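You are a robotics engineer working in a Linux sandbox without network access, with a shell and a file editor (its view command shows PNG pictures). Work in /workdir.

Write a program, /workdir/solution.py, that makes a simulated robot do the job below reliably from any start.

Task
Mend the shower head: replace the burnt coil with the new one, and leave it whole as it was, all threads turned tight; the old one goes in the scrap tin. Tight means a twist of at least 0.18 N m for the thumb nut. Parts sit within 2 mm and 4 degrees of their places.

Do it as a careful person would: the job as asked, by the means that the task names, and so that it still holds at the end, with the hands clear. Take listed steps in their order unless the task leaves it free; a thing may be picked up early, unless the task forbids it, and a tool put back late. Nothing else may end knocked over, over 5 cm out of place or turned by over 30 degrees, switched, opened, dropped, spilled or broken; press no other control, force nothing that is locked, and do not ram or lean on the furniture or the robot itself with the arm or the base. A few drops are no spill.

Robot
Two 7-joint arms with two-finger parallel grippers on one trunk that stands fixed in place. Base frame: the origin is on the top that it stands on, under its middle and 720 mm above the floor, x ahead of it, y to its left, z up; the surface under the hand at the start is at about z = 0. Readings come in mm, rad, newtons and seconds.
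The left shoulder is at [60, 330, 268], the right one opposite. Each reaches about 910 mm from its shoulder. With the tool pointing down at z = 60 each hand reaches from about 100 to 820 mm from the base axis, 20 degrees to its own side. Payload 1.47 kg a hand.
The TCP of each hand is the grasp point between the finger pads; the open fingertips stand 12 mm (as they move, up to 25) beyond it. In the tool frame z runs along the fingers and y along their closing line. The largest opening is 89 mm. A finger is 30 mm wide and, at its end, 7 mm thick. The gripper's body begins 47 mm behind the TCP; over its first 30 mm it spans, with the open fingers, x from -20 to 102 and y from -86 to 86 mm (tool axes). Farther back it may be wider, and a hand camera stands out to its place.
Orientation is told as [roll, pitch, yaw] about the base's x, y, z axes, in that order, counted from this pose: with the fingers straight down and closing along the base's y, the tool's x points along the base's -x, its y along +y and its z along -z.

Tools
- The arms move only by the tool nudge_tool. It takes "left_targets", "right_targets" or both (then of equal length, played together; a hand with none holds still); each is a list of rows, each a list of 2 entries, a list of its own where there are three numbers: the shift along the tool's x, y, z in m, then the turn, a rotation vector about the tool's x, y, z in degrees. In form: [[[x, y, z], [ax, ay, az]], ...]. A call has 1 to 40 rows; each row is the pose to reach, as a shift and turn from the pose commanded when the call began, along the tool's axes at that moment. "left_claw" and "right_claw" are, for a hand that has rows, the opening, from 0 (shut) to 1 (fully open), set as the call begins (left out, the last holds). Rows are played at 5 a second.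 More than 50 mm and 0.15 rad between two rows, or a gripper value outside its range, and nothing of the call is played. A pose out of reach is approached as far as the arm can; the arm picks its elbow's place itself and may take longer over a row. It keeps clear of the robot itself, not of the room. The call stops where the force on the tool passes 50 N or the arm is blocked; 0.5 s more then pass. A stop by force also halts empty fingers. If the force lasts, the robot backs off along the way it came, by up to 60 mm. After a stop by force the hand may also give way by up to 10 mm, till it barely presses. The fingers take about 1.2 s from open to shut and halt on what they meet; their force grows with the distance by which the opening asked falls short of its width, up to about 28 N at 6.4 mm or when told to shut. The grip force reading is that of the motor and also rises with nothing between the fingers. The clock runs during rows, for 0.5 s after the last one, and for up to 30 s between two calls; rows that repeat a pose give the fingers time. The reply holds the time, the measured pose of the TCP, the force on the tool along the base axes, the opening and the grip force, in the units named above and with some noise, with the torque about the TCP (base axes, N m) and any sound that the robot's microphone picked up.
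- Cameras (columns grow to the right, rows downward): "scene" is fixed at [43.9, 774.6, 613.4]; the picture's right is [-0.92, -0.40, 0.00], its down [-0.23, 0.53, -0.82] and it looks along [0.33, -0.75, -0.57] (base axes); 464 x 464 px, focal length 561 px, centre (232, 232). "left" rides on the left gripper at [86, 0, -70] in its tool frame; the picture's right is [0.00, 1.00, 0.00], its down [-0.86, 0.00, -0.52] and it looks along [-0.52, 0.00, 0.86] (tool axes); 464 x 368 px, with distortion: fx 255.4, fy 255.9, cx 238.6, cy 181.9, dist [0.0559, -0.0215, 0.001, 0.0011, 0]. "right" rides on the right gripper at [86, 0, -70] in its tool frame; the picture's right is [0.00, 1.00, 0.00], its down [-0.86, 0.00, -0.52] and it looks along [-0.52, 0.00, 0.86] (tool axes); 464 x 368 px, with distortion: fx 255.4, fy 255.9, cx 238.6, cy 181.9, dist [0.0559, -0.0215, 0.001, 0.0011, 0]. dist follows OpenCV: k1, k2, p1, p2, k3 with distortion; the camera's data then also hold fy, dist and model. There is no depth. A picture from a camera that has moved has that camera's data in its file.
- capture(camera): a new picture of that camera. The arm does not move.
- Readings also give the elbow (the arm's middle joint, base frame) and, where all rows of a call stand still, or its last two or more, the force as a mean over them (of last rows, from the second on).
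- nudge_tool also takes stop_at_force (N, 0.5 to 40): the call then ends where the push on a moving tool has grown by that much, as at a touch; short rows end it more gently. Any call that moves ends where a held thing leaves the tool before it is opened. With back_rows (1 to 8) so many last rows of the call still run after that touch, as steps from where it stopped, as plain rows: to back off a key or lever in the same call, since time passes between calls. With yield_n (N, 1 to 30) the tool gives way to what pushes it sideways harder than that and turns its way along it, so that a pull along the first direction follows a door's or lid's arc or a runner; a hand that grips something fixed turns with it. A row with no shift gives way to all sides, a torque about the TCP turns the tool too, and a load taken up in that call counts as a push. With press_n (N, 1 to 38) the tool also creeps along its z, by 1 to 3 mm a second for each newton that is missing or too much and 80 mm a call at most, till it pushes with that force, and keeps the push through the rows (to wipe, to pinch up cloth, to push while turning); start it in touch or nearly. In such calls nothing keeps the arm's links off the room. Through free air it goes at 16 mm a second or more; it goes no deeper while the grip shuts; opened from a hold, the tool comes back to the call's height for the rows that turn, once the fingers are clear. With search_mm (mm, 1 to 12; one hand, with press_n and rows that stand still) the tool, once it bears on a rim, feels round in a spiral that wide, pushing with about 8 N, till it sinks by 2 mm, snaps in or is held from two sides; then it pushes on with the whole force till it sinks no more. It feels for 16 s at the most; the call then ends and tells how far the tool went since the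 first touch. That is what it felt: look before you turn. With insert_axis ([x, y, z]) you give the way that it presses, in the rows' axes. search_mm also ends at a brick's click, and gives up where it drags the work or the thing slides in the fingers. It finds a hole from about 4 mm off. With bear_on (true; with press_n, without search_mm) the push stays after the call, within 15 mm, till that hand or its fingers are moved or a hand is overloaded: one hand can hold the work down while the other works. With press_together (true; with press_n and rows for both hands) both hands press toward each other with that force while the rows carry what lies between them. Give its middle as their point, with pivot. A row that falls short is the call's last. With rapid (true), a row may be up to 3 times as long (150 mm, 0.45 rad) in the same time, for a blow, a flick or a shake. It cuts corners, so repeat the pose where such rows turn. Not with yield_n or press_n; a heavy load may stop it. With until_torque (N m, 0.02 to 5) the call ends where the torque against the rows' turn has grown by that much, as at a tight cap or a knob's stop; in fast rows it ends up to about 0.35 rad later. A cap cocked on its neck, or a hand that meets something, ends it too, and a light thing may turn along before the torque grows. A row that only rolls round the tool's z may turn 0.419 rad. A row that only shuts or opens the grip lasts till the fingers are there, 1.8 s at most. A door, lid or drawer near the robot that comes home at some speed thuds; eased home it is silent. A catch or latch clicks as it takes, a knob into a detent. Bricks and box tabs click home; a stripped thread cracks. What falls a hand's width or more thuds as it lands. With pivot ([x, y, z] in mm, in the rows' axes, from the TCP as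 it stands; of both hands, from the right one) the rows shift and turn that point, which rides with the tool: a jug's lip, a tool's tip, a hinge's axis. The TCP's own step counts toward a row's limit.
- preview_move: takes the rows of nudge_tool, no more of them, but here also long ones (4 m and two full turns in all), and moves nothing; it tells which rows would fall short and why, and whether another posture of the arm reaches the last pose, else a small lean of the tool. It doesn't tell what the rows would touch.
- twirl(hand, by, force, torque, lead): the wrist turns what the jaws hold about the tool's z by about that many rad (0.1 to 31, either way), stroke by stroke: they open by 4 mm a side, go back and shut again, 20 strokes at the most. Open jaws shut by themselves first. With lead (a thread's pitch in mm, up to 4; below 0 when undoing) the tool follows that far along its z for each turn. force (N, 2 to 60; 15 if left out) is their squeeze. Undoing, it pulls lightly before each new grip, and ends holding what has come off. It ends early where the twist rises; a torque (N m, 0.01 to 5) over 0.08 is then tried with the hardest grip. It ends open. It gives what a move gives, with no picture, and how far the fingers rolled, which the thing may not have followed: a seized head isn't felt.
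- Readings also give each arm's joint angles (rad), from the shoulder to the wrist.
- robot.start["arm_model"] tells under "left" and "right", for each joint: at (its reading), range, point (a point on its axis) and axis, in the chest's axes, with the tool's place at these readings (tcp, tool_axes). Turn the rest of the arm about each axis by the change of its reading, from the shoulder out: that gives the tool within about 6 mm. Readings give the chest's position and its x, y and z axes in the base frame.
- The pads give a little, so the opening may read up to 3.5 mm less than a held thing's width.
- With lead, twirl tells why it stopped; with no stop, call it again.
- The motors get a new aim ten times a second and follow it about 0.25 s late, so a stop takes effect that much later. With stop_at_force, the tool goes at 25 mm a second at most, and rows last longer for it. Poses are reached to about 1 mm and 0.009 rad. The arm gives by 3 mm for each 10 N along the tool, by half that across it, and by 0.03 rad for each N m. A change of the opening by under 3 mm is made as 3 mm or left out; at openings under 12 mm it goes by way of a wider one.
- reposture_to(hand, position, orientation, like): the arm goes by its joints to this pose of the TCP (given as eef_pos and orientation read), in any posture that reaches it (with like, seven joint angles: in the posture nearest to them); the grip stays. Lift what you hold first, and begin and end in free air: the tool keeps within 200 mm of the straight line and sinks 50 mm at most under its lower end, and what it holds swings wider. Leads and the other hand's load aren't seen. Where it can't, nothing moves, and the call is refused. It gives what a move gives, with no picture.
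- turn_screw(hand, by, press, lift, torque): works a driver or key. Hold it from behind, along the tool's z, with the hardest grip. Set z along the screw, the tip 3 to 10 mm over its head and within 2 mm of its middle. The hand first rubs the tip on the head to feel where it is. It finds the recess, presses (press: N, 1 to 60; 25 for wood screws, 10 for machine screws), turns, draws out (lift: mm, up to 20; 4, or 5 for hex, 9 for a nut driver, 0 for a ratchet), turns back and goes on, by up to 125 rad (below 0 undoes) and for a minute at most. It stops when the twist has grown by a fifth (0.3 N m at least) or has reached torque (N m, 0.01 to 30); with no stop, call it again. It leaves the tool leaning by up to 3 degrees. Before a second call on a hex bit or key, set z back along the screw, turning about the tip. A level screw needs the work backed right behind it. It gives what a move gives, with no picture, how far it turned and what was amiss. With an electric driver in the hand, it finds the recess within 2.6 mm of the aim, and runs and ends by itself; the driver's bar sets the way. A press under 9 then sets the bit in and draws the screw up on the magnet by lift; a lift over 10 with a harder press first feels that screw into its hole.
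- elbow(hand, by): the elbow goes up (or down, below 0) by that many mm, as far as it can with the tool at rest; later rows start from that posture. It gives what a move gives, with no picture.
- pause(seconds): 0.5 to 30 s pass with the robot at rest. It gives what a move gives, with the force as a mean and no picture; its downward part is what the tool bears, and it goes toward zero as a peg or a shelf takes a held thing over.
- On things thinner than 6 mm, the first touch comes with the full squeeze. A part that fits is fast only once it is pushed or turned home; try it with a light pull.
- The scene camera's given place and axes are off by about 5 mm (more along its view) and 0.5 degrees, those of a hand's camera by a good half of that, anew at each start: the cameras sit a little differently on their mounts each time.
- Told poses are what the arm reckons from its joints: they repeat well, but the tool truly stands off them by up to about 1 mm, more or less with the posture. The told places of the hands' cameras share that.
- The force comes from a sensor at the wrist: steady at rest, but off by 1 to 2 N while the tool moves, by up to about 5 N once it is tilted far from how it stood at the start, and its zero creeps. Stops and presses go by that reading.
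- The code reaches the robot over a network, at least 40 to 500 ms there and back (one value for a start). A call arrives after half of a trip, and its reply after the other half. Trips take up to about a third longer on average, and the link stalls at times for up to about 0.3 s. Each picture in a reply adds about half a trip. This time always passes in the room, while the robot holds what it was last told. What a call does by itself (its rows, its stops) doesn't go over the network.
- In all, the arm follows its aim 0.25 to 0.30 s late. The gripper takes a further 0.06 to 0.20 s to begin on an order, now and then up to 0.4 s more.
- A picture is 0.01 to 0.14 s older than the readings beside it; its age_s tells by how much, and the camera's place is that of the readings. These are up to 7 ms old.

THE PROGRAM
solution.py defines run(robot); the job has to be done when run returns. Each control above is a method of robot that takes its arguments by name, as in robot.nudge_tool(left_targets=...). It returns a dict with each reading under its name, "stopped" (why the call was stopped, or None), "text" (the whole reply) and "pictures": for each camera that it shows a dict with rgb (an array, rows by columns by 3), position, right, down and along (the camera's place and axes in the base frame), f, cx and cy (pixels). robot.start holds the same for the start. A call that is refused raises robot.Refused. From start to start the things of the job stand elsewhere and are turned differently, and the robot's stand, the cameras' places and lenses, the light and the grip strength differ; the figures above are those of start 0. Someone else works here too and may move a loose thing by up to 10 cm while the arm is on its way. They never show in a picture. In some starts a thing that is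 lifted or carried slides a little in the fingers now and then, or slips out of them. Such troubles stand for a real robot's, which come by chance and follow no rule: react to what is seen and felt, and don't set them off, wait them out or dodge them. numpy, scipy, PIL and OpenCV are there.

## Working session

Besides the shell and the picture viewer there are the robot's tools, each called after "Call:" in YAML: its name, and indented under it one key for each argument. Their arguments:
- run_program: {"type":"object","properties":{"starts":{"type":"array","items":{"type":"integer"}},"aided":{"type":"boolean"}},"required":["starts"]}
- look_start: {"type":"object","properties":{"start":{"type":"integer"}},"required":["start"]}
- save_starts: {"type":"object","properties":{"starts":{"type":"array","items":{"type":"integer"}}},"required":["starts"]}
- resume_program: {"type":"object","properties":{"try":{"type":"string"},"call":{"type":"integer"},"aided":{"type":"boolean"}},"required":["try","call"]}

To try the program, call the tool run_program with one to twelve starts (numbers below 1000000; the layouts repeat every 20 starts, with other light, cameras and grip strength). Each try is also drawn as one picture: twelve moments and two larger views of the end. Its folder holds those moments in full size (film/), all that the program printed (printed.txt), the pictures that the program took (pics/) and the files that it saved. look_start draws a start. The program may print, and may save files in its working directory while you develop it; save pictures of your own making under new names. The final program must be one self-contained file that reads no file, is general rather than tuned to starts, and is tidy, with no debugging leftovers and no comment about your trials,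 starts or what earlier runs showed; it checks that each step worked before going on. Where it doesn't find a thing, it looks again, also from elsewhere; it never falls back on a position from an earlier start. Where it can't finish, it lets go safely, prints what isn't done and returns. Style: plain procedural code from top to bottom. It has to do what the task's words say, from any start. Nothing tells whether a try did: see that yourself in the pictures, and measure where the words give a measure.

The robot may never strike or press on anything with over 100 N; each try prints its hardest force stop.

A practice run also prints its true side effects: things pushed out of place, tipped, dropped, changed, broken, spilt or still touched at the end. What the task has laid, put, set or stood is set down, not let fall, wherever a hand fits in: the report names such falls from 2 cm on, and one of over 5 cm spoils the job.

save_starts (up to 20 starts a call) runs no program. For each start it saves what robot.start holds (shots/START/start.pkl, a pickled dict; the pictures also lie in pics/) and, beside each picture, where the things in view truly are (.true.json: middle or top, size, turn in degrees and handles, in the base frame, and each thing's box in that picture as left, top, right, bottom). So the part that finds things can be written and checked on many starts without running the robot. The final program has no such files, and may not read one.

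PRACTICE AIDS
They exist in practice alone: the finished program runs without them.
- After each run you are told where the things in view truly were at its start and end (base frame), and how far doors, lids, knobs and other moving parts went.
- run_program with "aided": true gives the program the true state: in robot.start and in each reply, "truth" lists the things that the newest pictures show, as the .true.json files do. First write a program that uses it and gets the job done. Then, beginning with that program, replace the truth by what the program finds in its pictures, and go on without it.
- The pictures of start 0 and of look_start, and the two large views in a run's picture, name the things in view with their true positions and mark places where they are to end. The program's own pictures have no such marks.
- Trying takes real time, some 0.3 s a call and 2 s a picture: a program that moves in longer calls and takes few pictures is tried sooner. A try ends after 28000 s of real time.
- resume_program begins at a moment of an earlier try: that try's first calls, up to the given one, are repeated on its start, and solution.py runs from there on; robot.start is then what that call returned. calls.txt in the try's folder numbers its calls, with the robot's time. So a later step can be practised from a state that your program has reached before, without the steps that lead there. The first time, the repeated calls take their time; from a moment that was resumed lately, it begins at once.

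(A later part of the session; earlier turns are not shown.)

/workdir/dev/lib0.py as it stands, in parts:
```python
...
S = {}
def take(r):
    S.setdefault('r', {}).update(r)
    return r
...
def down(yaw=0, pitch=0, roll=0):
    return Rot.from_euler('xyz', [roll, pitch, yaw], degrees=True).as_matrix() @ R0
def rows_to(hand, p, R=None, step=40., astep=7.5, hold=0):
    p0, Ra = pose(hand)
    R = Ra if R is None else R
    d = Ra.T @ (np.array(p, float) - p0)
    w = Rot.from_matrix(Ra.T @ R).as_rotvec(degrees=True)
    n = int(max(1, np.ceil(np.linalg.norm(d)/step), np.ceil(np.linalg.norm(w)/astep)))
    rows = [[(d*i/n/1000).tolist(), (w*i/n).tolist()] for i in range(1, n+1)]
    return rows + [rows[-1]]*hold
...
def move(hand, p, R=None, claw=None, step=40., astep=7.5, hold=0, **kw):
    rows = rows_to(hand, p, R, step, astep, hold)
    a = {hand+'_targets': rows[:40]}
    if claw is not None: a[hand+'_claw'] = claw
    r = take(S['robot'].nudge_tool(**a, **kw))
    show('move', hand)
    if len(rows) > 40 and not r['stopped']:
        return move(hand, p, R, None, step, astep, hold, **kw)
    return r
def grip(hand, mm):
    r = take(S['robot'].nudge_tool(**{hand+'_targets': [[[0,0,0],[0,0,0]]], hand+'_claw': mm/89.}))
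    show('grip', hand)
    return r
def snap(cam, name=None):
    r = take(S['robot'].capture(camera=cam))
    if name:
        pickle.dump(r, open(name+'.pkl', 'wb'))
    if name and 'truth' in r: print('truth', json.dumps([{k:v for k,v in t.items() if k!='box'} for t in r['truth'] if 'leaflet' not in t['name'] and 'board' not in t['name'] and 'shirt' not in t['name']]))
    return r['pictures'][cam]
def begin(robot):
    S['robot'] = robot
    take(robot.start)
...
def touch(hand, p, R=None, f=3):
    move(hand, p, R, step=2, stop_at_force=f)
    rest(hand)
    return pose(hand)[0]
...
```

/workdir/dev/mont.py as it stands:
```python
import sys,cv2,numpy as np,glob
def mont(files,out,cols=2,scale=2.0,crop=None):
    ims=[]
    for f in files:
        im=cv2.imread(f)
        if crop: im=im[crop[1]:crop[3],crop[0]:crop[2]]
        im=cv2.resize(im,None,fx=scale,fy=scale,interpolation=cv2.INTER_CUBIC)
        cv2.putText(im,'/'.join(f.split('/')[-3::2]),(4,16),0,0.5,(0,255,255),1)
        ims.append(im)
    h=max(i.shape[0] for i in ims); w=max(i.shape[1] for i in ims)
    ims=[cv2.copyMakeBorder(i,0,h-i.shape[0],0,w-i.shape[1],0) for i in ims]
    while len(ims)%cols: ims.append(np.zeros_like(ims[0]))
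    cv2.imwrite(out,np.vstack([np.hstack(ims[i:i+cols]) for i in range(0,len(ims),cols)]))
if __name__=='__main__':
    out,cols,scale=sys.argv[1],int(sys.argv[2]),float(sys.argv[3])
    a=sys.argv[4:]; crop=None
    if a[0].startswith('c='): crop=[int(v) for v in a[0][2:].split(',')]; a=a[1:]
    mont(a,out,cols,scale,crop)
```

```bash
cd /workdir; R=$(ls -d runs/* | tail -1); grep -v ^truth $R/printed.txt | cut -c1-170; grep -o '{"name": "new[^}]*}' $R/printed.txt; cat $R/calls.txt | tail -2; F=($(ls $R/pics/*.png | grep -v 000_)); python3 dev/mont.py pics/m1.png 4 1 ${F[@]}
```

```text
move t 422.1 [300.2, 521.0, 399.0] [-0.3 -0.1  0.1] F [0.3, -0.7, 0.2] T [0.12, 0.05, -0.01] op 88.8 0.0 stop  q7 -2.848
move t 425.7 [260.1, -0.2, 221.0] [ 0.1  0.  -0.2] F [0.8, 0.0, 0.1] T [0.0, 0.1, 0.01] op 34.4 28.1 stop  q7 -1.902
move t 429.3 [231.5, 278.2, 199.7] [0.1 0.  0.3] F [0.4, 0.1, -0.2] T [-0.01, 0.06, 0.02] op 34.4 28.1 stop  q7 -2.051
move t 431.2 [231.3, 278.0, 198.8] [0.1 0.  0.2] F [0.6, 0.1, -0.1] T [-0.01, 0.08, 0.02] op 34.4 28.0 stop  q7 -2.051
move t 432.7 [231.4, 278.0, 198.9] [0.1 0.  0.2] F [0.6, 0.1, -0.3] T [-0.01, 0.08, 0.02] op 34.4 27.5 stop  q7 -2.051
move t 434.1 [231.4, 278.0, 198.6] [0.1 0.  0.2] F [0.5, 0.2, -0.1] T [-0.02, 0.07, 0.02] op 34.4 28.0 stop  q7 -2.051
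move t 435.5 [231.4, 278.0, 198.5] [0.1 0.  0.2] F [0.5, 0.3, -0.1] T [-0.04, 0.07, 0.02] op 34.4 27.8 stop  q7 -2.051
move t 436.9 [231.4, 278.0, 198.5] [0.1 0.  0.2] F [0.5, 0.1, -0.3] T [0.0, 0.08, 0.02] op 34.4 27.8 stop  q7 -2.051
move t 438.4 [231.4, 278.0, 198.5] [0.1 0.  0.2] F [0.6, 0.2, -0.3] T [-0.03, 0.08, 0.02] op 34.4 27.6 stop  q7 -2.051
move t 439.8 [231.4, 278.0, 198.5] [0.1 0.  0.2] F [0.7, 0.3, -0.2] T [-0.04, 0.1, 0.02] op 34.4 28.1 stop  q7 -2.051
move t 441.2 [231.4, 278.0, 198.5] [0.1 0.  0.2] F [0.6, 0.3, -0.1] T [-0.04, 0.08, 0.02] op 34.4 28.2 stop  q7 -2.051
move t 442.7 [231.4, 278.0, 198.5] [0.1 0.  0.2] F [0.6, 0.2, -0.4] T [-0.03, 0.08, 0.02] op 34.4 27.6 stop  q7 -2.051
move t 444.1 [231.4, 278.0, 198.5] [0.1 0.  0.2] F [0.7, 0.1, 0.0] T [-0.01, 0.1, 0.02] op 34.4 27.5 stop  q7 -2.051
move t 445.5 [231.4, 278.0, 198.5] [0.1 0.  0.2] F [0.6, 0.3, -0.2] T [-0.05, 0.08, 0.02] op 34.4 27.9 stop  q7 -2.051
move t 446.9 [231.4, 278.0, 198.5] [0.1 0.  0.2] F [0.6, 0.2, -0.3] T [-0.03, 0.07, 0.02] op 34.4 27.8 stop  q7 -2.051
move t 448.4 [231.4, 278.0, 198.5] [0.1 0.  0.2] F [0.5, 0.2, -0.2] T [-0.03, 0.07, 0.02] op 34.4 28.2 stop  q7 -2.051
move t 449.8 [231.4, 278.0, 198.5] [0.1 0.  0.2] F [0.6, 0.4, 0.0] T [-0.05, 0.08, 0.02] op 34.4 28.0 stop  q7 -2.051
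move t 451.3 [231.4, 278.0, 198.5] [0.1 0.  0.2] F [0.7, 0.3, -0.2] T [-0.04, 0.09, 0.02] op 34.4 27.6 stop  q7 -2.051
move t 452.9 [231.4, 278.0, 198.5] [0.1 0.  0.2] F [0.5, 0.1, -0.2] T [-0.02, 0.07, 0.02] op 34.4 27.7 stop  q7 -2.051
move t 454.3 [231.4, 278.0, 198.5] [0.1 0.  0.2] F [0.6, 0.2, -0.2] T [-0.03, 0.09, 0.03] op 34.4 28.0 stop  q7 -2.051
move t 455.6 [231.4, 278.0, 198.5] [0.1 0.  0.2] F [0.4, 0.2, -0.2] T [-0.03, 0.06, 0.02] op 34.4 28.0 stop  q7 -2.051
move t 457.1 [231.4, 278.0, 198.5] [0.1 0.  0.2] F [0.4, 0.2, -0.3] T [-0.03, 0.06, 0.02] op 34.4 27.1 stop  q7 -2.051
move t 458.5 [231.4, 278.0, 198.5] [0.1 0.  0.2] F [0.6, 0.1, -0.3] T [-0.02, 0.09, 0.03] op 34.4 28.3 stop  q7 -2.051
move t 460.0 [231.4, 278.0, 198.5] [0.1 0.  0.2] F [0.4, 0.1, -0.3] T [-0.01, 0.05, 0.03] op 34.4 27.6 stop  q7 -2.051
move t 461.4 [231.4, 278.0, 198.5] [0.1 0.  0.2] F [0.5, 0.2, -0.4] T [-0.02, 0.06, 0.03] op 34.4 27.9 stop  q7 -2.051
move t 462.7 [231.4, 278.0, 198.5] [0.1 0.  0.2] F [0.5, 0.2, -0.1] T [-0.02, 0.07, 0.02] op 34.4 27.6 stop  q7 -2.051
move t 464.1 [231.4, 278.0, 198.5] [0.1 0.  0.2] F [0.6, 0.2, -0.3] T [-0.03, 0.08, 0.02] op 34.4 27.6 stop  q7 -2.051
move t 465.6 [231.4, 278.0, 198.5] [0.1 0.  0.2] F [0.6, 0.3, -0.2] T [-0.03, 0.08, 0.02] op 34.4 27.9 stop  q7 -2.051
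move t 467.0 [231.4, 278.0, 198.5] [0.1 0.  0.2] F [0.7, 0.3, -0.1] T [-0.05, 0.1, 0.03] op 34.4 28.0 stop  q7 -2.051
move t 468.4 [231.4, 278.0, 198.5] [0.1 0.  0.2] F [0.5, 0.1, -0.3] T [-0.01, 0.07, 0.02] op 34.4 27.8 stop  q7 -2.051
move t 469.7 [231.4, 278.0, 198.5] [0.1 0.  0.2] F [0.6, 0.2, -0.3] T [-0.03, 0.09, 0.02] op 34.4 28.2 stop  q7 -2.051
move t 471.2 [231.4, 278.0, 198.5] [0.1 0.  0.2] F [0.5, 0.3, -0.2] T [-0.03, 0.07, 0.02] op 34.4 27.9 stop  q7 -2.051
move t 472.6 [231.4, 278.0, 198.5] [0.1 0.  0.2] F [0.6, 0.2, -0.3] T [-0.03, 0.09, 0.02] op 34.4 28.2 stop  q7 -2.051
move t 474.1 [231.4, 278.0, 198.5] [0.1 0.  0.2] F [0.5, 0.2, -0.3] T [-0.03, 0.07, 0.02] op 34.4 28.4 stop  q7 -2.051
move t 475.4 [231.4, 278.0, 198.5] [0.1 0.  0.2] F [0.5, 0.2, -0.5] T [-0.02, 0.07, 0.02] op 34.4 27.0 stop  q7 -2.051
move t 476.9 [231.4, 278.0, 198.5] [0.1 0.  0.2] F [0.5, 0.4, -0.3] T [-0.06, 0.08, 0.03] op 34.4 27.7 stop  q7 -2.051
move t 478.4 [231.4, 278.0, 198.5] [0.1 0.  0.2] F [0.7, 0.2, -0.2] T [-0.02, 0.09, 0.03] op 34.4 27.8 stop  q7 -2.051
move t 479.8 [231.4, 278.0, 198.5] [0.1 0.  0.2] F [0.5, 0.3, -0.3] T [-0.04, 0.08, 0.02] op 34.4 28.1 stop  q7 -2.051
move t 481.3 [231.4, 278.0, 198.5] [0.1 0.  0.2] F [0.5, 0.2, -0.3] T [-0.02, 0.08, 0.02] op 34.4 28.3 stop  q7 -2.051
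move t 482.7 [231.4, 278.0, 198.5] [0.1 0.  0.2] F [0.4, 0.2, -0.2] T [-0.03, 0.06, 0.02] op 34.4 28.1 stop  q7 -2.051
move t 484.1 [231.4, 278.0, 198.5] [0.1 0.  0.2] F [0.4, 0.1, -0.3] T [-0.02, 0.06, 0.02] op 34.4 27.6 stop  q7 -2.051
move t 485.5 [231.4, 278.0, 198.5] [0.1 0.  0.2] F [0.6, 0.2, -0.2] T [-0.02, 0.09, 0.02] op 34.4 27.8 stop  q7 -2.051
move t 486.9 [231.4, 278.0, 198.5] [0.1 0.  0.2] F [0.7, 0.3, -0.4] T [-0.04, 0.1, 0.02] op 34.4 28.1 stop  q7 -2.051
move t 488.4 [231.4, 278.0, 198.5] [0.1 0.  0.2] F [0.6, 0.4, -0.4] T [-0.05, 0.09, 0.02] op 34.4 27.7 stop  q7 -2.051
move t 489.8 [231.4, 278.0, 198.5] [0.1 0.  0.2] F [0.5, 0.2, -0.3] T [-0.02, 0.08, 0.02] op 34.4 28.1 stop  q7 -2.051
move t 491.2 [231.4, 278.0, 198.5] [0.1 0.  0.2] F [0.6, 0.3, -0.2] T [-0.04, 0.09, 0.02] op 34.4 27.8 stop  q7 -2.051
move t 492.7 [231.4, 278.0, 198.5] [0.1 0.  0.2] F [0.5, 0.3, -0.1] T [-0.03, 0.08, 0.02] op 34.4 28.2 stop  q7 -2.051
move t 494.1 [231.4, 278.0, 198.5] [0.1 0.  0.2] F [0.6, 0.4, -0.2] T [-0.05, 0.09, 0.02] op 34.4 27.9 stop  q7 -2.051
move t 495.6 [231.4, 278.0, 198.5] [0.1 0.  0.2] F [0.6, 0.6, -0.2] T [-0.08, 0.1, 0.02] op 34.4 28.5 stop  q7 -2.051
move t 497.0 [231.4, 278.0, 198.5] [0.1 0.  0.2] F [0.8, 0.3, -0.5] T [-0.04, 0.12, 0.02] op 34.4 27.7 stop  q7 -2.051
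move t 498.4 [231.4, 278.0, 198.5] [0.1 0.  0.2] F [0.6, 0.3, -0.4] T [-0.04, 0.08, 0.02] op 34.4 28.1 stop  q7 -2.051
move t 499.9 [231.4, 278.0, 198.5] [0.1 0.  0.2] F [0.8, 0.2, -0.2] T [-0.02, 0.13, 0.02] op 34.4 27.6 stop  q7 -2.051
move t 501.2 [231.4, 278.0, 198.5] [0.1 0.  0.2] F [0.7, 0.2, -0.4] T [-0.01, 0.11, 0.02] op 34.4 27.9 stop  q7 -2.051
move t 502.6 [231.4, 278.0, 198.5] [0.1 0.  0.2] F [0.6, 0.2, -0.2] T [-0.02, 0.09, 0.03] op 34.4 28.0 stop  q7 -2.051
move t 503.9 [231.4, 278.0, 198.5] [0.1 0.  0.2] F [0.7, 0.4, -0.1] T [-0.05, 0.11, 0.03] op 34.4 28.1 stop  q7 -2.051
move t 505.3 [231.4, 278.0, 198.5] [0.1 0.  0.2] F [0.7, 0.4, -0.4] T [-0.05, 0.1, 0.02] op 34.4 28.0 stop  q7 -2.051
move t 506.6 [231.4, 278.0, 198.5] [0.1 0.  0.2] F [0.5, 0.2, -0.3] T [-0.03, 0.07, 0.03] op 34.4 28.3 stop  q7 -2.051
move t 508.0 [231.4, 278.0, 198.5] [0.1 0.  0.2] F [0.7, 0.2, -0.3] T [-0.03, 0.11, 0.03] op 34.4 28.0 stop  q7 -2.051
move t 509.5 [231.4, 278.0, 198.5] [0.1 0.  0.2] F [0.5, 0.4, -0.4] T [-0.05, 0.08, 0.03] op 34.4 27.6 stop  q7 -2.051
move t 510.9 [231.4, 278.0, 198.5] [0.1 0.  0.2] F [0.6, 0.2, -0.5] T [-0.03, 0.1, 0.03] op 34.4 27.5 stop  q7 -2.051
move t 512.3 [231.4, 278.0, 198.5] [0.1 0.  0.2] F [0.6, 0.2, -0.3] T [-0.02, 0.09, 0.03] op 34.4 28.5 stop  q7 -2.051
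move t 513.7 [231.4, 278.0, 198.5] [0.1 0.  0.2] F [0.5, 0.4, -0.2] T [-0.06, 0.07, 0.03] op 34.4 28.4 stop  q7 -2.051
move t 515.2 [231.4, 278.0, 198.5] [0.1 0.  0.2] F [0.6, 0.4, -0.2] T [-0.06, 0.08, 0.03] op 34.4 27.6 stop  q7 -2.051
move t 516.6 [231.4, 278.0, 198.5] [0.1 0.  0.2] F [0.6, 0.4, -0.4] T [-0.04, 0.09, 0.03] op 34.4 27.8 stop  q7 -2.051
move t 518.0 [231.4, 278.0, 198.5] [0.1 0.  0.2] F [0.6, 0.5, -0.3] T [-0.07, 0.09, 0.03] op 34.4 27.6 stop  q7 -2.051
move t 519.4 [231.4, 278.0, 198.5] [0.1 0.  0.2] F [0.6, 0.2, -0.3] T [-0.02, 0.09, 0.02] op 34.4 27.9 stop  q7 -2.051
move t 520.7 [231.4, 278.0, 198.5] [0.1 0.  0.2] F [0.6, 0.3, -0.2] T [-0.04, 0.1, 0.03] op 34.4 28.6 stop  q7 -2.051
move t 522.1 [231.4, 278.0, 198.5] [0.1 0.  0.2] F [0.6, 0.3, -0.3] T [-0.04, 0.09, 0.03] op 34.4 27.7 stop  q7 -2.051
move t 523.4 [231.4, 278.0, 198.5] [0.1 0.  0.2] F [0.8, 0.5, -0.3] T [-0.07, 0.11, 0.03] op 34.4 27.6 stop  q7 -2.051
move t 524.8 [231.4, 278.0, 198.5] [0.1 0.  0.2] F [0.7, 0.2, -0.4] T [-0.03, 0.1, 0.03] op 34.4 28.3 stop  q7 -2.051
move t 526.2 [231.4, 278.0, 198.5] [0.1 0.  0.2] F [0.7, 0.5, -0.3] T [-0.07, 0.11, 0.03] op 34.4 27.3 stop  q7 -2.051
move t 527.6 [231.4, 278.0, 198.5] [0.1 0.  0.2] F [0.6, 0.3, -0.3] T [-0.04, 0.09, 0.03] op 34.4 28.5 stop  q7 -2.051
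move t 529.0 [231.4, 278.0, 198.5] [0.1 0.  0.2] F [0.7, 0.6, -0.5] T [-0.09, 0.11, 0.03] op 34.4 28.0 stop  q7 -2.051
move t 530.4 [231.4, 278.0, 198.5] [0.1 0.  0.2] F [0.6, 0.4, -0.3] T [-0.04, 0.09, 0.03] op 34.4 27.3 stop  q7 -2.051
move t 531.9 [231.4, 278.0, 198.5] [0.1 0.  0.2] F [0.8, 0.3, -0.4] T [-0.04, 0.12, 0.03] op 34.4 27.5 stop  q7 -2.051
move t 533.4 [231.4, 278.0, 198.5] [0.1 0.  0.2] F [0.8, 0.5, -0.5] T [-0.06, 0.12, 0.03] op 34.4 27.8 stop  q7 -2.051
move t 534.9 [231.4, 278.0, 198.5] [0.1 0.  0.2] F [0.7, 0.7, -0.2] T [-0.09, 0.11, 0.03] op 34.4 28.1 stop  q7 -2.051
move t 536.2 [231.4, 278.0, 198.5] [0.1 0.  0.2] F [0.7, 0.5, -0.2] T [-0.06, 0.1, 0.03] op 34.4 27.7 stop  q7 -2.051
move t 537.6 [231.4, 278.0, 198.5] [0.1 0.  0.2] F [0.7, 0.5, -0.2] T [-0.06, 0.11, 0.02] op 34.4 28.0 stop  q7 -2.051
move t 539.0 [231.4, 278.0, 198.5] [0.1 0.  0.2] F [0.8, 0.6, -0.3] T [-0.08, 0.12, 0.02] op 34.4 27.6 stop  q7 -2.051
move t 540.5 [231.4, 278.0, 198.5] [0.1 0.  0.2] F [0.6, 0.4, -0.3] T [-0.05, 0.09, 0.03] op 34.4 27.8 stop  q7 -2.051
move t 542.0 [231.4, 278.0, 198.5] [0.1 0.  0.2] F [0.7, 0.3, -0.2] T [-0.04, 0.1, 0.03] op 34.4 28.0 stop  q7 -2.051
move t 543.4 [231.4, 278.0, 198.5] [0.1 0.  0.2] F [0.6, 0.3, -0.4] T [-0.04, 0.09, 0.03] op 34.4 28.4 stop  q7 -2.051
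move t 544.8 [231.4, 278.0, 198.5] [0.1 0.  0.2] F [0.7, 0.4, -0.3] T [-0.05, 0.11, 0.03] op 34.4 28.3 stop  q7 -2.051
move t 546.2 [231.4, 278.0, 198.5] [0.1 0.  0.2] F [0.8, 0.3, -0.4] T [-0.04, 0.12, 0.03] op 34.4 28.4 stop  q7 -2.051
move t 547.6 [231.4, 278.0, 198.5] [0.1 0.  0.2] F [0.6, 0.4, -0.2] T [-0.06, 0.09, 0.02] op 34.4 28.7 stop  q7 -2.051
move t 549.0 [231.4, 278.0, 198.5] [0.1 0.  0.2] F [0.5, 0.6, -0.3] T [-0.07, 0.08, 0.03] op 34.4 27.9 stop  q7 -2.051
move t 550.5 [231.4, 278.0, 198.5] [0.1 0.  0.2] F [0.7, 0.4, -0.3] T [-0.05, 0.11, 0.02] op 34.4 27.9 stop  q7 -2.051
move t 552.0 [231.4, 278.0, 198.5] [0.1 0.  0.2] F [0.6, 0.4, -0.3] T [-0.05, 0.09, 0.02] op 34.4 27.9 stop  q7 -2.051
move t 553.4 [231.4, 278.0, 198.5] [0.1 0.  0.2] F [0.8, 0.5, -0.3] T [-0.06, 0.13, 0.02] op 34.4 28.1 stop  q7 -2.051
move t 554.9 [231.4, 278.0, 198.5] [0.1 0.  0.2] F [0.7, 0.4, -0.3] T [-0.05, 0.11, 0.02] op 34.4 27.5 stop  q7 -2.051
move t 556.4 [231.4, 278.0, 198.5] [0.1 0.  0.2] F [0.7, 0.4, -0.4] T [-0.05, 0.11, 0.02] op 34.4 28.5 stop  q7 -2.051
move t 557.8 [231.4, 278.0, 198.5] [0.1 0.  0.2] F [0.8, 0.3, -0.2] T [-0.04, 0.13, 0.03] op 34.4 27.7 stop  q7 -2.051
move t 559.2 [231.4, 278.0, 198.5] [0.1 0.  0.2] F [0.7, 0.3, -0.5] T [-0.04, 0.11, 0.02] op 34.4 27.4 stop  q7 -2.051
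move t 560.7 [231.4, 278.0, 198.5] [0.1 0.  0.2] F [0.6, 0.3, -0.1] T [-0.04, 0.1, 0.03] op 34.4 28.3 stop  q7 -2.051
move t 562.1 [231.4, 278.0, 198.5] [0.1 0.  0.2] F [0.8, 0.3, -0.3] T [-0.04, 0.12, 0.03] op 34.4 28.5 stop  q7 -2.051
move t 563.5 [231.4, 278.0, 198.5] [0.1 0.  0.2] F [0.6, 0.2, -0.3] T [-0.02, 0.09, 0.03] op 34.4 27.7 stop  q7 -2.051
move t 564.9 [231.4, 278.0, 198.5] [0.1 0.  0.2] F [0.6, 0.4, -0.4] T [-0.05, 0.09, 0.03] op 34.4 27.9 stop  q7 -2.051
move t 566.3 [231.4, 278.0, 198.5] [0.1 0.  0.2] F [0.6, 0.5, -0.4] T [-0.06, 0.09, 0.03] op 34.4 28.4 stop  q7 -2.051
move t 567.8 [231.4, 278.0, 198.5] [0.1 0.  0.2] F [0.7, 0.3, -0.2] T [-0.03, 0.11, 0.03] op 34.4 27.8 stop  q7 -2.051
move t 569.3 [231.4, 278.0, 198.5] [0.1 0.  0.2] F [0.7, 0.4, -0.3] T [-0.05, 0.11, 0.03] op 34.4 27.6 stop  q7 -2.051
move t 570.7 [231.4, 278.0, 198.5] [0.1 0.  0.2] F [0.5, 0.3, -0.4] T [-0.03, 0.08, 0.03] op 34.4 27.8 stop  q7 -2.051
move t 572.1 [231.4, 278.0, 198.5] [0.1 0.  0.2] F [0.8, 0.6, -0.4] T [-0.08, 0.12, 0.03] op 34.4 27.9 stop  q7 -2.051
move t 573.5 [231.4, 278.0, 198.5] [0.1 0.  0.2] F [0.6, 0.3, -0.4] T [-0.03, 0.09, 0.03] op 34.4 27.7 stop  q7 -2.051
move t 575.0 [231.4, 278.0, 198.5] [0.1 0.  0.2] F [0.6, 0.3, -0.5] T [-0.04, 0.09, 0.03] op 34.4 28.2 stop  q7 -2.051
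move t 576.4 [231.4, 278.0, 198.5] [0.1 0.  0.2] F [0.6, 0.2, -0.2] T [-0.03, 0.09, 0.03] op 34.4 28.0 stop  q7 -2.051
move t 577.8 [231.4, 278.0, 198.5] [0.1 0.  0.2] F [0.7, 0.4, -0.3] T [-0.05, 0.1, 0.03] op 34.4 27.6 stop  q7 -2.051
move t 579.1 [231.4, 278.0, 198.5] [0.1 0.  0.2] F [0.6, 0.4, -0.4] T [-0.04, 0.09, 0.03] op 34.4 27.6 stop  q7 -2.051
move t 580.6 [231.4, 278.0, 198.5] [0.1 0.  0.2] F [0.7, 0.3, -0.5] T [-0.03, 0.11, 0.03] op 34.4 27.6 stop  q7 -2.051
move t 582.0 [231.4, 278.0, 198.5] [0.1 0.  0.2] F [0.5, 0.2, -0.6] T [-0.02, 0.07, 0.04] op 34.4 28.6 stop  q7 -2.051
move t 583.4 [231.4, 278.0, 198.5] [0.1 0.  0.2] F [0.6, 0.1, -0.4] T [-0.01, 0.08, 0.04] op 34.4 27.8 stop  q7 -2.051
move t 584.9 [231.4, 278.0, 198.5] [0.1 0.  0.2] F [0.6, 0.1, -0.4] T [-0.01, 0.09, 0.03] op 34.4 27.7 stop  q7 -2.051
move t 586.4 [231.4, 278.0, 198.5] [0.1 0.  0.2] F [0.6, 0.3, -0.5] T [-0.03, 0.1, 0.03] op 34.4 28.0 stop  q7 -2.051
move t 587.8 [231.4, 278.0, 198.5] [0.1 0.  0.2] F [0.6, 0.3, -0.5] T [-0.04, 0.09, 0.03] op 34.4 28.2 stop  q7 -2.051
move t 589.2 [231.4, 278.0, 198.5] [0.1 0.  0.2] F [0.7, 0.3, -0.4] T [-0.04, 0.11, 0.03] op 34.4 27.9 stop  q7 -2.051
move t 590.6 [231.4, 278.0, 198.5] [0.1 0.  0.2] F [0.7, 0.1, -0.4] T [-0.01, 0.1, 0.03] op 34.4 28.1 stop  q7 -2.051
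move t 592.0 [231.4, 278.0, 198.5] [0.1 0.  0.2] F [0.7, 0.4, -0.5] T [-0.05, 0.11, 0.03] op 34.4 28.4 stop  q7 -2.051
move t 593.4 [231.4, 278.0, 198.5] [0.1 0.  0.2] F [0.7, 0.3, -0.4] T [-0.03, 0.1, 0.03] op 34.4 28.5 stop  q7 -2.051
move t 594.7 [231.4, 278.0, 198.5] [0.1 0.  0.2] F [0.7, 0.3, -0.4] T [-0.04, 0.11, 0.03] op 34.4 28.4 stop  q7 -2.051
move t 596.0 [231.4, 278.0, 198.5] [0.1 0.  0.2] F [0.6, 0.2, -0.4] T [-0.02, 0.08, 0.03] op 34.4 27.9 stop  q7 -2.051
move t 597.5 [231.4, 278.0, 198.5] [0.1 0.  0.2] F [0.5, 0.3, -0.5] T [-0.03, 0.08, 0.03] op 34.4 27.1 stop  q7 -2.051
move t 599.0 [231.4, 278.0, 198.5] [0.1 0.  0.2] F [0.5, 0.3, -0.4] T [-0.04, 0.07, 0.04] op 34.4 28.0 stop  q7 -2.051
move t 600.4 [231.4, 278.0, 198.5] [0.1 0.  0.2] F [0.6, 0.3, -0.4] T [-0.03, 0.09, 0.03] op 34.4 28.0 stop  q7 -2.051
move t 601.9 [231.4, 278.0, 198.5] [0.1 0.  0.2] F [0.5, 0.2, -0.5] T [-0.02, 0.08, 0.04] op 34.4 28.0 stop  q7 -2.051
move t 603.3 [231.4, 278.0, 198.5] [0.1 0.  0.2] F [0.7, 0.4, -0.4] T [-0.05, 0.1, 0.03] op 34.4 27.8 stop  q7 -2.051
move t 604.6 [231.4, 278.0, 198.5] [0.1 0.  0.2] F [0.8, 0.3, -0.4] T [-0.03, 0.12, 0.03] op 34.4 27.7 stop  q7 -2.051
< truncated lines 128-893 >
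... q7 -2.051
move t 1687.9 [231.4, 278.0, 198.5] [0.1 0.  0.2] F [1.0, 1.5, 0.2] T [-0.17, 0.12, 0.03] op 34.4 27.8 stop  q7 -2.051
move t 1689.3 [231.4, 278.0, 198.5] [0.1 0.  0.2] F [1.0, 1.5, 0.2] T [-0.18, 0.12, 0.03] op 34.4 28.3 stop  q7 -2.051
move t 1690.9 [231.4, 278.0, 198.5] [0.1 0.  0.2] F [1.0, 1.5, 0.1] T [-0.18, 0.11, 0.03] op 34.4 28.1 stop  q7 -2.051
move t 1692.2 [231.4, 278.0, 198.5] [0.1 0.  0.2] F [1.1, 1.4, 0.3] T [-0.17, 0.13, 0.03] op 34.4 27.6 stop  q7 -2.051
move t 1693.7 [231.4, 278.0, 198.5] [0.1 0.  0.2] F [1.0, 1.4, 0.2] T [-0.17, 0.12, 0.03] op 34.4 27.8 stop  q7 -2.051
move t 1695.1 [231.4, 278.0, 198.5] [0.1 0.  0.2] F [1.1, 1.5, 0.1] T [-0.17, 0.13, 0.03] op 34.4 27.9 stop  q7 -2.051
move t 1696.6 [231.4, 278.0, 198.5] [0.1 0.  0.2] F [1.2, 1.5, 0.1] T [-0.17, 0.13, 0.03] op 34.4 28.1 stop  q7 -2.051
move t 1697.9 [231.4, 278.0, 198.5] [0.1 0.  0.2] F [1.2, 1.4, 0.3] T [-0.17, 0.16, 0.03] op 34.4 27.9 stop  q7 -2.051
move t 1699.3 [231.4, 278.0, 198.5] [0.1 0.  0.2] F [1.2, 1.5, 0.2] T [-0.17, 0.14, 0.03] op 34.4 27.6 stop  q7 -2.051
move t 1700.8 [231.4, 278.0, 198.5] [0.1 0.  0.2] F [1.1, 1.4, 0.3] T [-0.16, 0.13, 0.03] op 34.4 28.2 stop  q7 -2.051
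move t 1702.2 [231.4, 278.0, 198.5] [0.1 0.  0.2] F [1.1, 1.5, 0.3] T [-0.17, 0.13, 0.03] op 34.4 27.5 stop  q7 -2.051
move t 1703.8 [231.4, 278.0, 198.5] [0.1 0.  0.2] F [1.1, 1.5, 0.3] T [-0.18, 0.13, 0.03] op 34.4 28.6 stop  q7 -2.051
move t 1705.2 [231.4, 278.0, 198.5] [0.1 0.  0.2] F [1.0, 1.6, 0.5] T [-0.19, 0.12, 0.03] op 34.4 27.9 stop  q7 -2.051
move t 1706.6 [231.4, 278.0, 198.5] [0.1 0.  0.2] F [1.1, 1.4, 0.2] T [-0.16, 0.14, 0.03] op 34.4 27.4 stop  q7 -2.051
move t 1708.1 [231.4, 278.0, 198.5] [0.1 0.  0.2] F [1.1, 1.7, 0.2] T [-0.21, 0.13, 0.03] op 34.4 27.7 stop  q7 -2.051
move t 1709.5 [231.4, 278.0, 198.5] [0.1 0.  0.2] F [1.1, 1.4, 0.3] T [-0.16, 0.12, 0.03] op 34.4 28.0 stop  q7 -2.051
move t 1711.0 [231.4, 278.0, 198.5] [0.1 0.  0.2] F [1.0, 1.6, 0.5] T [-0.18, 0.11, 0.03] op 34.4 27.8 stop  q7 -2.051
move t 1712.3 [231.4, 278.0, 198.5] [0.1 0.  0.2] F [1.1, 1.6, 0.1] T [-0.19, 0.12, 0.03] op 34.4 28.1 stop  q7 -2.051
move t 1713.8 [231.4, 278.0, 198.5] [0.1 0.  0.2] F [1.1, 1.5, 0.3] T [-0.17, 0.13, 0.03] op 34.4 28.1 stop  q7 -2.051
move t 1715.2 [231.4, 278.0, 198.5] [0.1 0.  0.2] F [1.2, 1.4, 0.4] T [-0.16, 0.15, 0.03] op 34.4 27.8 stop  q7 -2.051
move t 1716.7 [231.4, 278.0, 198.5] [0.1 0.  0.2] F [1.2, 1.5, 0.3] T [-0.18, 0.14, 0.03] op 34.4 28.0 stop  q7 -2.051
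move t 1718.1 [231.4, 278.0, 198.5] [0.1 0.  0.2] F [1.2, 1.7, 0.2] T [-0.2, 0.14, 0.02] op 34.4 28.2 stop  q7 -2.051
move t 1719.5 [231.4, 278.0, 198.5] [0.1 0.  0.2] F [1.0, 1.7, 0.4] T [-0.21, 0.12, 0.02] op 34.4 28.0 stop  q7 -2.051
move t 1721.0 [231.4, 278.0, 198.5] [0.1 0.  0.2] F [1.1, 1.6, 0.1] T [-0.19, 0.13, 0.02] op 34.4 27.9 stop  q7 -2.051
move t 1722.4 [231.4, 278.0, 198.5] [0.1 0.  0.2] F [1.1, 1.5, 0.1] T [-0.18, 0.13, 0.03] op 34.4 28.3 stop  q7 -2.051
move t 1723.9 [231.4, 278.0, 198.5] [0.1 0.  0.2] F [1.2, 1.5, 0.3] T [-0.18, 0.14, 0.03] op 34.4 27.6 stop  q7 -2.051
move t 1725.2 [231.4, 278.0, 198.5] [0.1 0.  0.2] F [1.1, 1.7, 0.3] T [-0.2, 0.12, 0.02] op 34.4 27.6 stop  q7 -2.051
move t 1726.6 [231.4, 278.0, 198.5] [0.1 0.  0.2] F [1.1, 1.6, 0.4] T [-0.19, 0.13, 0.02] op 34.4 28.1 stop  q7 -2.051
move t 1728.1 [231.4, 278.0, 198.5] [0.1 0.  0.2] F [1.0, 1.5, 0.4] T [-0.18, 0.11, 0.02] op 34.4 27.8 stop  q7 -2.051
move t 1729.4 [231.4, 278.0, 198.5] [0.1 0.  0.2] F [1.2, 1.5, 0.4] T [-0.18, 0.14, 0.02] op 34.4 28.4 stop  q7 -2.051
move t 1730.8 [231.4, 278.0, 198.5] [0.1 0.  0.2] F [1.2, 1.6, 0.0] T [-0.19, 0.14, 0.02] op 34.4 27.9 stop  q7 -2.051
move t 1732.2 [231.4, 278.0, 198.5] [0.1 0.  0.2] F [1.2, 1.6, 0.2] T [-0.19, 0.13, 0.02] op 34.4 28.1 stop  q7 -2.051
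move t 1733.7 [231.4, 278.0, 198.5] [0.1 0.  0.2] F [1.0, 1.5, 0.1] T [-0.18, 0.12, 0.02] op 34.4 28.1 stop  q7 -2.051
move t 1735.1 [231.4, 278.0, 198.5] [0.1 0.  0.2] F [1.0, 1.4, 0.1] T [-0.16, 0.12, 0.02] op 34.4 28.3 stop  q7 -2.051
move t 1736.5 [231.4, 278.0, 198.5] [0.1 0.  0.2] F [0.9, 1.7, 0.2] T [-0.2, 0.1, 0.02] op 34.4 27.6 stop  q7 -2.051
move t 1737.9 [231.4, 278.0, 198.5] [0.1 0.  0.2] F [1.0, 1.5, 0.2] T [-0.17, 0.11, 0.02] op 34.4 28.1 stop  q7 -2.051
move t 1739.2 [231.4, 278.0, 198.5] [0.1 0.  0.2] F [0.9, 1.6, 0.3] T [-0.18, 0.1, 0.02] op 34.4 27.9 stop  q7 -2.051
move t 1740.8 [231.4, 278.0, 198.5] [0.1 0.  0.2] F [1.1, 1.5, 0.2] T [-0.17, 0.13, 0.02] op 34.4 27.7 stop  q7 -2.051
move t 1742.1 [231.4, 278.0, 198.5] [0.1 0.  0.2] F [1.1, 1.5, 0.2] T [-0.18, 0.13, 0.02] op 34.4 28.6 stop  q7 -2.051
move t 1743.5 [231.4, 278.0, 198.5] [0.1 0.  0.2] F [1.2, 1.7, 0.1] T [-0.2, 0.14, 0.02] op 34.4 27.6 stop  q7 -2.051
move t 1744.9 [231.4, 278.0, 198.5] [0.1 0.  0.2] F [1.0, 1.6, 0.3] T [-0.19, 0.11, 0.03] op 34.4 28.4 stop  q7 -2.051
move t 1746.3 [231.4, 278.0, 198.5] [0.1 0.  0.2] F [1.1, 1.3, 0.2] T [-0.15, 0.12, 0.02] op 34.4 28.2 stop  q7 -2.051
move t 1747.8 [231.4, 278.0, 198.5] [0.1 0.  0.2] F [1.1, 1.5, 0.2] T [-0.17, 0.13, 0.02] op 34.4 27.6 stop  q7 -2.051
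move t 1749.2 [231.4, 278.0, 198.5] [0.1 0.  0.2] F [0.9, 1.5, 0.1] T [-0.18, 0.1, 0.02] op 34.4 28.0 stop  q7 -2.051
move t 1750.6 [231.4, 278.0, 198.5] [0.1 0.  0.2] F [1.1, 1.6, 0.1] T [-0.18, 0.12, 0.02] op 34.4 28.2 stop  q7 -2.051
move t 1752.0 [231.4, 278.0, 198.5] [0.1 0.  0.2] F [1.1, 1.5, 0.3] T [-0.18, 0.12, 0.02] op 34.4 27.7 stop  q7 -2.051
move t 1753.5 [231.4, 278.0, 198.5] [0.1 0.  0.2] F [1.0, 1.5, 0.2] T [-0.18, 0.11, 0.02] op 34.4 28.0 stop  q7 -2.051
move t 1754.8 [231.4, 278.0, 198.5] [0.1 0.  0.2] F [1.2, 1.4, 0.3] T [-0.16, 0.14, 0.02] op 34.4 28.0 stop  q7 -2.051
move t 1756.2 [231.4, 278.0, 198.5] [0.1 0.  0.2] F [1.1, 1.6, 0.4] T [-0.19, 0.13, 0.02] op 34.4 27.7 stop  q7 -2.051
move t 1757.6 [231.4, 278.0, 198.5] [0.1 0.  0.2] F [1.2, 1.7, 0.1] T [-0.21, 0.13, 0.02] op 34.4 27.7 stop  q7 -2.051
move t 1759.0 [231.4, 278.0, 198.5] [0.1 0.  0.2] F [1.0, 1.5, 0.3] T [-0.17, 0.1, 0.02] op 34.4 27.9 stop  q7 -2.051
move t 1760.3 [231.4, 278.0, 198.5] [0.1 0.  0.2] F [1.0, 1.6, 0.3] T [-0.18, 0.11, 0.02] op 34.4 28.0 stop  q7 -2.051
move t 1761.7 [231.4, 278.0, 198.5] [0.1 0.  0.2] F [1.1, 1.6, 0.2] T [-0.19, 0.12, 0.02] op 34.4 27.9 stop  q7 -2.051
move t 1763.1 [231.4, 278.0, 198.5] [0.1 0.  0.2] F [1.2, 1.6, 0.3] T [-0.18, 0.14, 0.02] op 34.4 28.0 stop  q7 -2.051
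move t 1764.5 [231.4, 278.0, 198.5] [0.1 0.  0.2] F [1.0, 1.6, 0.3] T [-0.19, 0.12, 0.02] op 34.4 28.4 stop  q7 -2.051
move t 1766.0 [231.4, 278.0, 198.5] [0.1 0.  0.2] F [1.1, 1.5, 0.3] T [-0.18, 0.11, 0.02] op 34.4 28.0 stop  q7 -2.051
move t 1767.5 [231.4, 278.0, 198.5] [0.1 0.  0.2] F [1.0, 1.7, 0.2] T [-0.2, 0.11, 0.02] op 34.4 28.1 stop  q7 -2.051
move t 1768.9 [231.4, 278.0, 198.5] [0.1 0.  0.2] F [1.0, 1.6, 0.2] T [-0.18, 0.11, 0.02] op 34.4 28.0 stop  q7 -2.051
move t 1770.3 [231.4, 278.0, 198.5] [0.1 0.  0.2] F [1.2, 1.6, 0.2] T [-0.19, 0.14, 0.02] op 34.4 28.5 stop  q7 -2.051
move t 1771.6 [231.4, 278.0, 198.5] [0.1 0.  0.2] F [1.1, 1.5, 0.2] T [-0.18, 0.13, 0.02] op 34.4 27.8 stop  q7 -2.051
move t 1773.0 [231.4, 278.0, 198.5] [0.1 0.  0.2] F [1.0, 1.5, 0.1] T [-0.17, 0.12, 0.02] op 34.4 27.7 stop  q7 -2.051
move t 1774.4 [231.4, 278.0, 198.5] [0.1 0.  0.2] F [1.0, 1.4, 0.2] T [-0.16, 0.12, 0.02] op 34.4 28.0 stop  q7 -2.051
move t 1775.8 [231.4, 278.0, 198.5] [0.1 0.  0.2] F [1.0, 1.5, 0.3] T [-0.18, 0.12, 0.01] op 34.4 27.7 stop  q7 -2.051
move t 1777.2 [231.4, 278.0, 198.5] [0.1 0.  0.2] F [1.1, 1.5, 0.2] T [-0.17, 0.13, 0.02] op 34.4 27.9 stop  q7 -2.051
move t 1778.5 [231.4, 278.0, 198.5] [0.1 0.  0.2] F [1.1, 1.5, 0.2] T [-0.17, 0.13, 0.02] op 34.4 28.4 stop  q7 -2.051
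move t 1779.9 [231.4, 278.0, 198.5] [0.1 0.  0.2] F [1.2, 1.5, 0.4] T [-0.18, 0.14, 0.02] op 34.4 27.8 stop  q7 -2.051
move t 1781.4 [231.4, 278.0, 198.5] [0.1 0.  0.2] F [1.2, 1.4, 0.4] T [-0.16, 0.14, 0.02] op 34.4 28.1 stop  q7 -2.051
move t 1782.9 [231.4, 278.0, 198.5] [0.1 0.  0.2] F [0.9, 1.6, 0.3] T [-0.18, 0.1, 0.02] op 34.4 27.6 stop  q7 -2.051
move t 1784.3 [231.4, 278.0, 198.5] [0.1 0.  0.2] F [1.0, 1.4, 0.2] T [-0.15, 0.11, 0.02] op 34.4 27.9 stop  q7 -2.051
move t 1785.7 [231.4, 278.0, 198.5] [0.1 0.  0.2] F [1.2, 1.5, 0.3] T [-0.17, 0.15, 0.02] op 34.4 27.9 stop  q7 -2.051
move t 1787.1 [231.4, 278.0, 198.5] [0.1 0.  0.2] F [1.0, 1.3, 0.3] T [-0.14, 0.12, 0.02] op 34.4 28.6 stop  q7 -2.051
move t 1788.5 [231.4, 278.0, 198.5] [0.1 0.  0.2] F [1.2, 1.5, 0.1] T [-0.18, 0.14, 0.01] op 34.4 28.1 stop  q7 -2.051
move t 1789.9 [231.4, 278.0, 198.5] [0.1 0.  0.2] F [1.0, 1.4, 0.4] T [-0.16, 0.12, 0.02] op 34.4 28.3 stop  q7 -2.051
move t 1791.4 [231.4, 278.0, 198.5] [0.1 0.  0.2] F [1.0, 1.5, 0.2] T [-0.16, 0.12, 0.02] op 34.4 27.8 stop  q7 -2.051
move t 1792.8 [231.4, 278.0, 198.5] [0.1 0.  0.2] F [1.1, 1.4, 0.3] T [-0.15, 0.13, 0.01] op 34.4 27.8 stop  q7 -2.051
move t 1794.2 [231.4, 278.0, 198.5] [0.1 0.  0.2] F [1.0, 1.3, 0.3] T [-0.14, 0.12, 0.01] op 34.4 28.1 stop  q7 -2.051
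move t 1795.7 [231.4, 278.0, 198.5] [0.1 0.  0.2] F [0.9, 1.4, 0.3] T [-0.15, 0.1, 0.01] op 34.4 27.2 stop  q7 -2.051
move t 1797.0 [231.4, 278.0, 198.5] [0.1 0.  0.2] F [0.8, 1.4, 0.3] T [-0.16, 0.09, 0.01] op 34.4 27.7 stop  q7 -2.051
move t 1798.5 [231.4, 278.0, 198.5] [0.1 0.  0.2] F [1.0, 1.5, 0.3] T [-0.16, 0.11, 0.02] op 34.4 28.6 stop  q7 -2.051
move t 1800.0 [231.4, 278.0, 198.5] [0.1 0.  0.2] F [0.9, 1.5, 0.1] T [-0.17, 0.1, 0.01] op 34.4 27.8 stop  q7 -2.051
move t 1801.3 [231.4, 278.0, 198.5] [0.1 0.  0.2] F [1.0, 1.6, 0.2] T [-0.19, 0.11, 0.01] op 34.4 27.4 stop  q7 -2.051
move t 1802.7 [231.4, 278.0, 198.5] [0.1 0.  0.2] F [1.0, 1.5, 0.4] T [-0.17, 0.11, 0.01] op 34.4 28.2 stop  q7 -2.051
move t 1804.1 [231.4, 278.0, 198.5] [0.1 0.  0.2] F [1.0, 1.6, 0.2] T [-0.18, 0.12, 0.01] op 34.4 27.8 stop  q7 -2.051
move t 1805.5 [231.4, 278.0, 198.5] [0.1 0.  0.2] F [1.0, 1.6, 0.2] T [-0.19, 0.11, 0.01] op 34.4 27.8 stop  q7 -2.051
move t 1806.9 [231.4, 278.0, 198.5] [0.1 0.  0.2] F [1.1, 1.5, 0.1] T [-0.17, 0.13, 0.01] op 34.4 27.5 stop  q7 -2.051
move t 1808.2 [231.4, 278.0, 198.5] [0.1 0.  0.2] F [1.1, 1.4, 0.3] T [-0.16, 0.12, 0.01] op 34.4 27.7 stop  q7 -2.051
move t 1809.6 [231.4, 278.0, 198.5] [0.1 0.  0.2] F [0.9, 1.5, 0.2] T [-0.17, 0.11, 0.01] op 34.4 28.0 stop  q7 -2.051
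move t 1811.0 [231.4, 278.0, 198.5] [0.1 0.  0.2] F [1.2, 1.3, 0.3] T [-0.14, 0.14, 0.01] op 34.4 28.7 stop  q7 -2.051
move t 1812.4 [231.4, 278.0, 198.5] [0.1 0.  0.2] F [1.0, 1.4, 0.3] T [-0.15, 0.11, 0.01] op 34.4 27.7 stop  q7 -2.051
move t 1813.9 [231.4, 278.0, 198.5] [0.1 0.  0.2] F [1.2, 1.6, 0.2] T [-0.19, 0.14, 0.01] op 34.4 27.9 stop  q7 -2.051
move t 1815.3 [231.4, 278.0, 198.5] [0.1 0.  0.2] F [1.2, 1.4, 0.2] T [-0.15, 0.14, 0.01] op 34.4 28.1 stop  q7 -2.051
move t 1816.6 [231.4, 278.0, 198.5] [0.1 0.  0.2] F [1.1, 1.4, 0.5] T [-0.16, 0.13, 0.01] op 34.4 27.5 stop  q7 -2.051
move t 1818.0 [231.4, 278.0, 198.5] [0.1 0.  0.2] F [1.1, 1.4, 0.3] T [-0.16, 0.12, 0.01] op 34.4 27.5 stop  q7 -2.051
move t 1819.5 [231.4, 278.0, 198.5] [0.1 0.  0.2] F [1.2, 1.4, 0.3] T [-0.15, 0.15, 0.01] op 34.4 28.4 stop  q7 -2.051
move t 1820.8 [231.4, 278.0, 198.5] [0.1 0.  0.2] F [1.1, 1.5, 0.3] T [-0.17, 0.13, 0.01] op 34.4 27.8 stop  q7 -2.051
move t 1822.3 [231.4, 278.0, 198.5] [0.1 0.  0.2] F [1.0, 1.6, 0.2] T [-0.18, 0.11, 0.01] op 34.4 28.1 stop  q7 -2.051
move t 1823.7 [231.4, 278.0, 198.5] Traceback (most recent call last):
  File "<frozen runpy>", line 203, in _run_module_as_main
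  File "<frozen runpy>", line 88, in _run_code
  File "solution.py", line 65, in run
    touch(H,[230,295,40],down(0))
    ~~~~~^^^^^^^^^^^^^^^^^^^^^^^^
  File "solution.py", line 49, in touch
    move(hand, p, R, step=2, stop_at_force=f)
    ~~~~^^^^^^^^^^^^^^^^^^^^^^^^^^^^^^^^^^^^^
  File "solution.py", line 31, in move
    return move(hand, p, R, None, step, astep, hold, **kw)
  File "solution.py", line 31, in move
    return move(hand, p, R, None, step, astep, hold, **kw)
  File "solution.py", line 31, in move
    return move(hand, p, R, None, step, astep, hold, **kw)
  [Previous line repeated 981 more times]
  File "solution.py", line 29, in move
    show('move', hand)
    ~~~~^^^^^^^^^^^^^^
  File "solution.py", line 23, in show
    print(tag, 't', r['clock'], r[hand+'_eef_pos'], np.round(np.degrees(r[hand+'_orientation']),1), 'F', r[hand+'_ft_force'], 'T', r[hand+'_ft_torque'], 'op', r[hand+'_op
    ~~~~~^^^^^^^^^^^^^^^^^^^^^^^^^^^^^^^^^^^^^^^^^^^^^^^^^^^^^^^^^^^^^^^^^^^^^^^^^^^^^^^^^^^^^^^^^^^^^^^^^^^^^^^^^^^^^^^^^^^^^^^^^^^^^^^^^^^^^^^^^^^^^^^^^^^^^^^^^^^^^^^^^
    return array2string(a, max_line_width, precision, suppress_small, ' ', "")
    return _array2string(a, options, separator, prefix)
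    return f(self, *args, **kwargs)
    format_function = _get_format_function(data, **options)
    return formatdict['float']()
           ~~~~~~~~~~~~~~~~~~~^^
    'float': lambda: FloatingFormat(
                     ~~~~~~~~~~~~~~^
        data, precision, floatmode, suppress, sign, legacy=legacy),
        ^^^^^^^^^^^^^^^^^^^^^^^^^^^^^^^^^^^^^^^^^^^^^^^^^^^^^^^^^^
    self.fillFormat(data)
    ~~~~~~~~~~~~~~~^^^^^^
    max_val = np.max(abs_non_zero)
    return _wrapreduction(a, np.maximum, 'max', axis, None, out,
                          keepdims=keepdims, initial=initial, where=where)
RecursionError: maximum recursion depth exceeded
1126 1822.3 s nudge_tool
1127 1823.7 s nudge_tool
```

View /workdir/pics/m1.png

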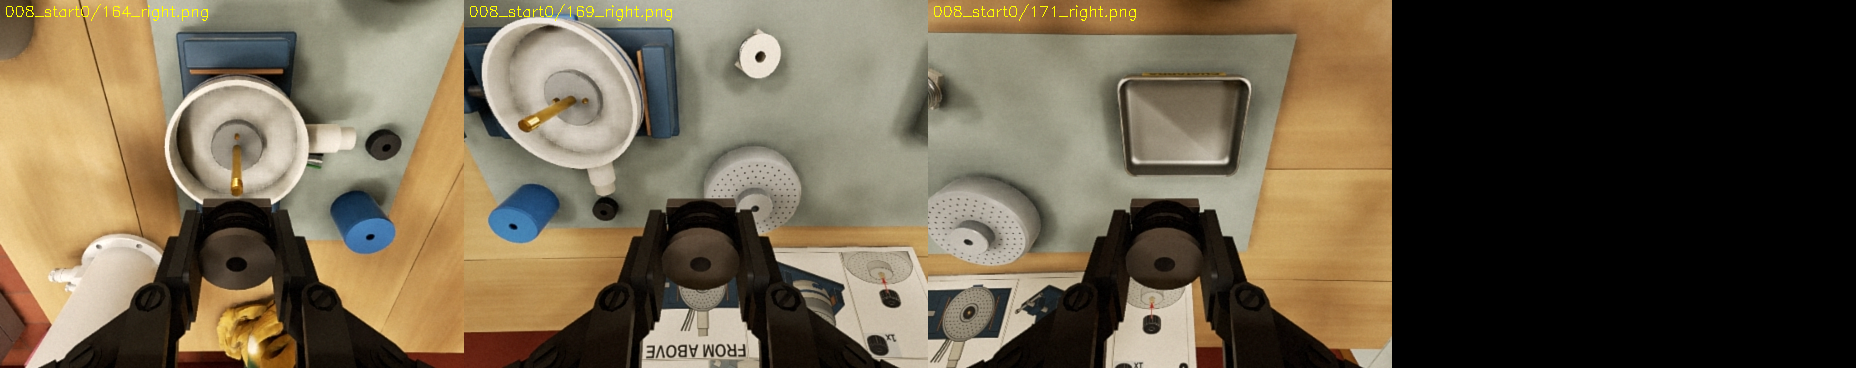

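```bash
cd /workdir; python3 - <<'E'
s=open('dev/lib0.py').read()
s=s.replace("""    if len(rows) > 40 and not r['stopped']:
        return move(hand, p, R, None, step, astep, hold, **kw)
""","""    ex=[l for l in r['text'].split('\\n') if not l.startswith(('left_','right_','chest','clock','right joints','left joints','stopped'))]
    if ex: print('    ',ex)
""")
s=s.replace("    rows = rows_to(hand, p, R, step, astep, hold)\n    a =","    rows = rows_to(hand, p, R, step, astep, hold)\n    while len(rows)>40:\n        step*=1.2; astep=min(8.4,astep*1.1); rows = rows_to(hand, p, R, step, astep, hold)\n        if step>48: break\n    a =")
s+='''
def preview(hand,p,R):
    r=S['robot'].preview_move(**{hand+'_targets':rows_to(hand,p,R)[:40]})
    print('preview',p,{k:v for k,v in r.items() if k not in ('pictures','truth')})
'''
open('dev/lib0.py','w').write(s)
E
cat > dev/e6.py <<'E'
def run(robot):
    begin(robot)
    take(robot.pause(seconds=0.5))
    H='right'
    move('left',[300,520,400],down(0))
    move(H,[260,0,220],down(0))
    for yaw in (0,30,60,-180+1):
        preview(H,[230,295,200],down(yaw))
    move(H,[230,295,200],down(0),hold=2)
    move(H,[230,295,200],down(50),hold=2)
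    print(S['r']['text'])
    snap('scene')
    move(H,[230,295,62],down(50),hold=2)
    touch(H,[230,295,40],down(50))
    grip(H,50)
    move(H,[230,295,130],down(50),hold=2)
    snap(H,'a')
    snap('scene')
    move(H,[260,100,160],down(0),hold=2)
    preview(H,[195,52,130],down(-122))
    move(H,[195,52,130],down(-122),hold=2)
    snap(H)
    move(H,[195,52,80],down(-122),hold=2)
    snap(H)
    move(H,[195,52,48.5],down(-122),hold=2)
    snap(H)
    grip(H,0)
    snap(H,'a')
    move(H,[195,52,200],down(-122))
    move(H,[225,-110,200],down(0),hold=2)
    snap(H,'a')
    move(H,[225,-110,183],down(0),hold=2)
    snap(H)
    touch(H,[225,-110,160],down(0))
    for d in ([3,0],[-3,0],[0,3],[0,-3]):
        touch(H,[225+d[0],-110+d[1],160],down(0))
    move(H,[225,-110,160],down(0),hold=2)
    touch(H,[225,-110,105],down(0),f=3)
    snap(H,'a')
E
cat dev/lib0.py dev/e6.py > solution.py
cat > dev/last.sh <<'E'
cd /workdir; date; R=$(ls -d runs/* | tail -1); echo $R; grep -v ^truth $R/printed.txt | cut -c1-${1:-170} | head -${2:-90}; cat $R/calls.txt | tail -1; F=($(ls $R/pics/*.png | grep -v 000_ | head -24)); python3 dev/mont.py pics/m1.png 4 1 ${F[@]}
E
```

```text
(no output)
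```

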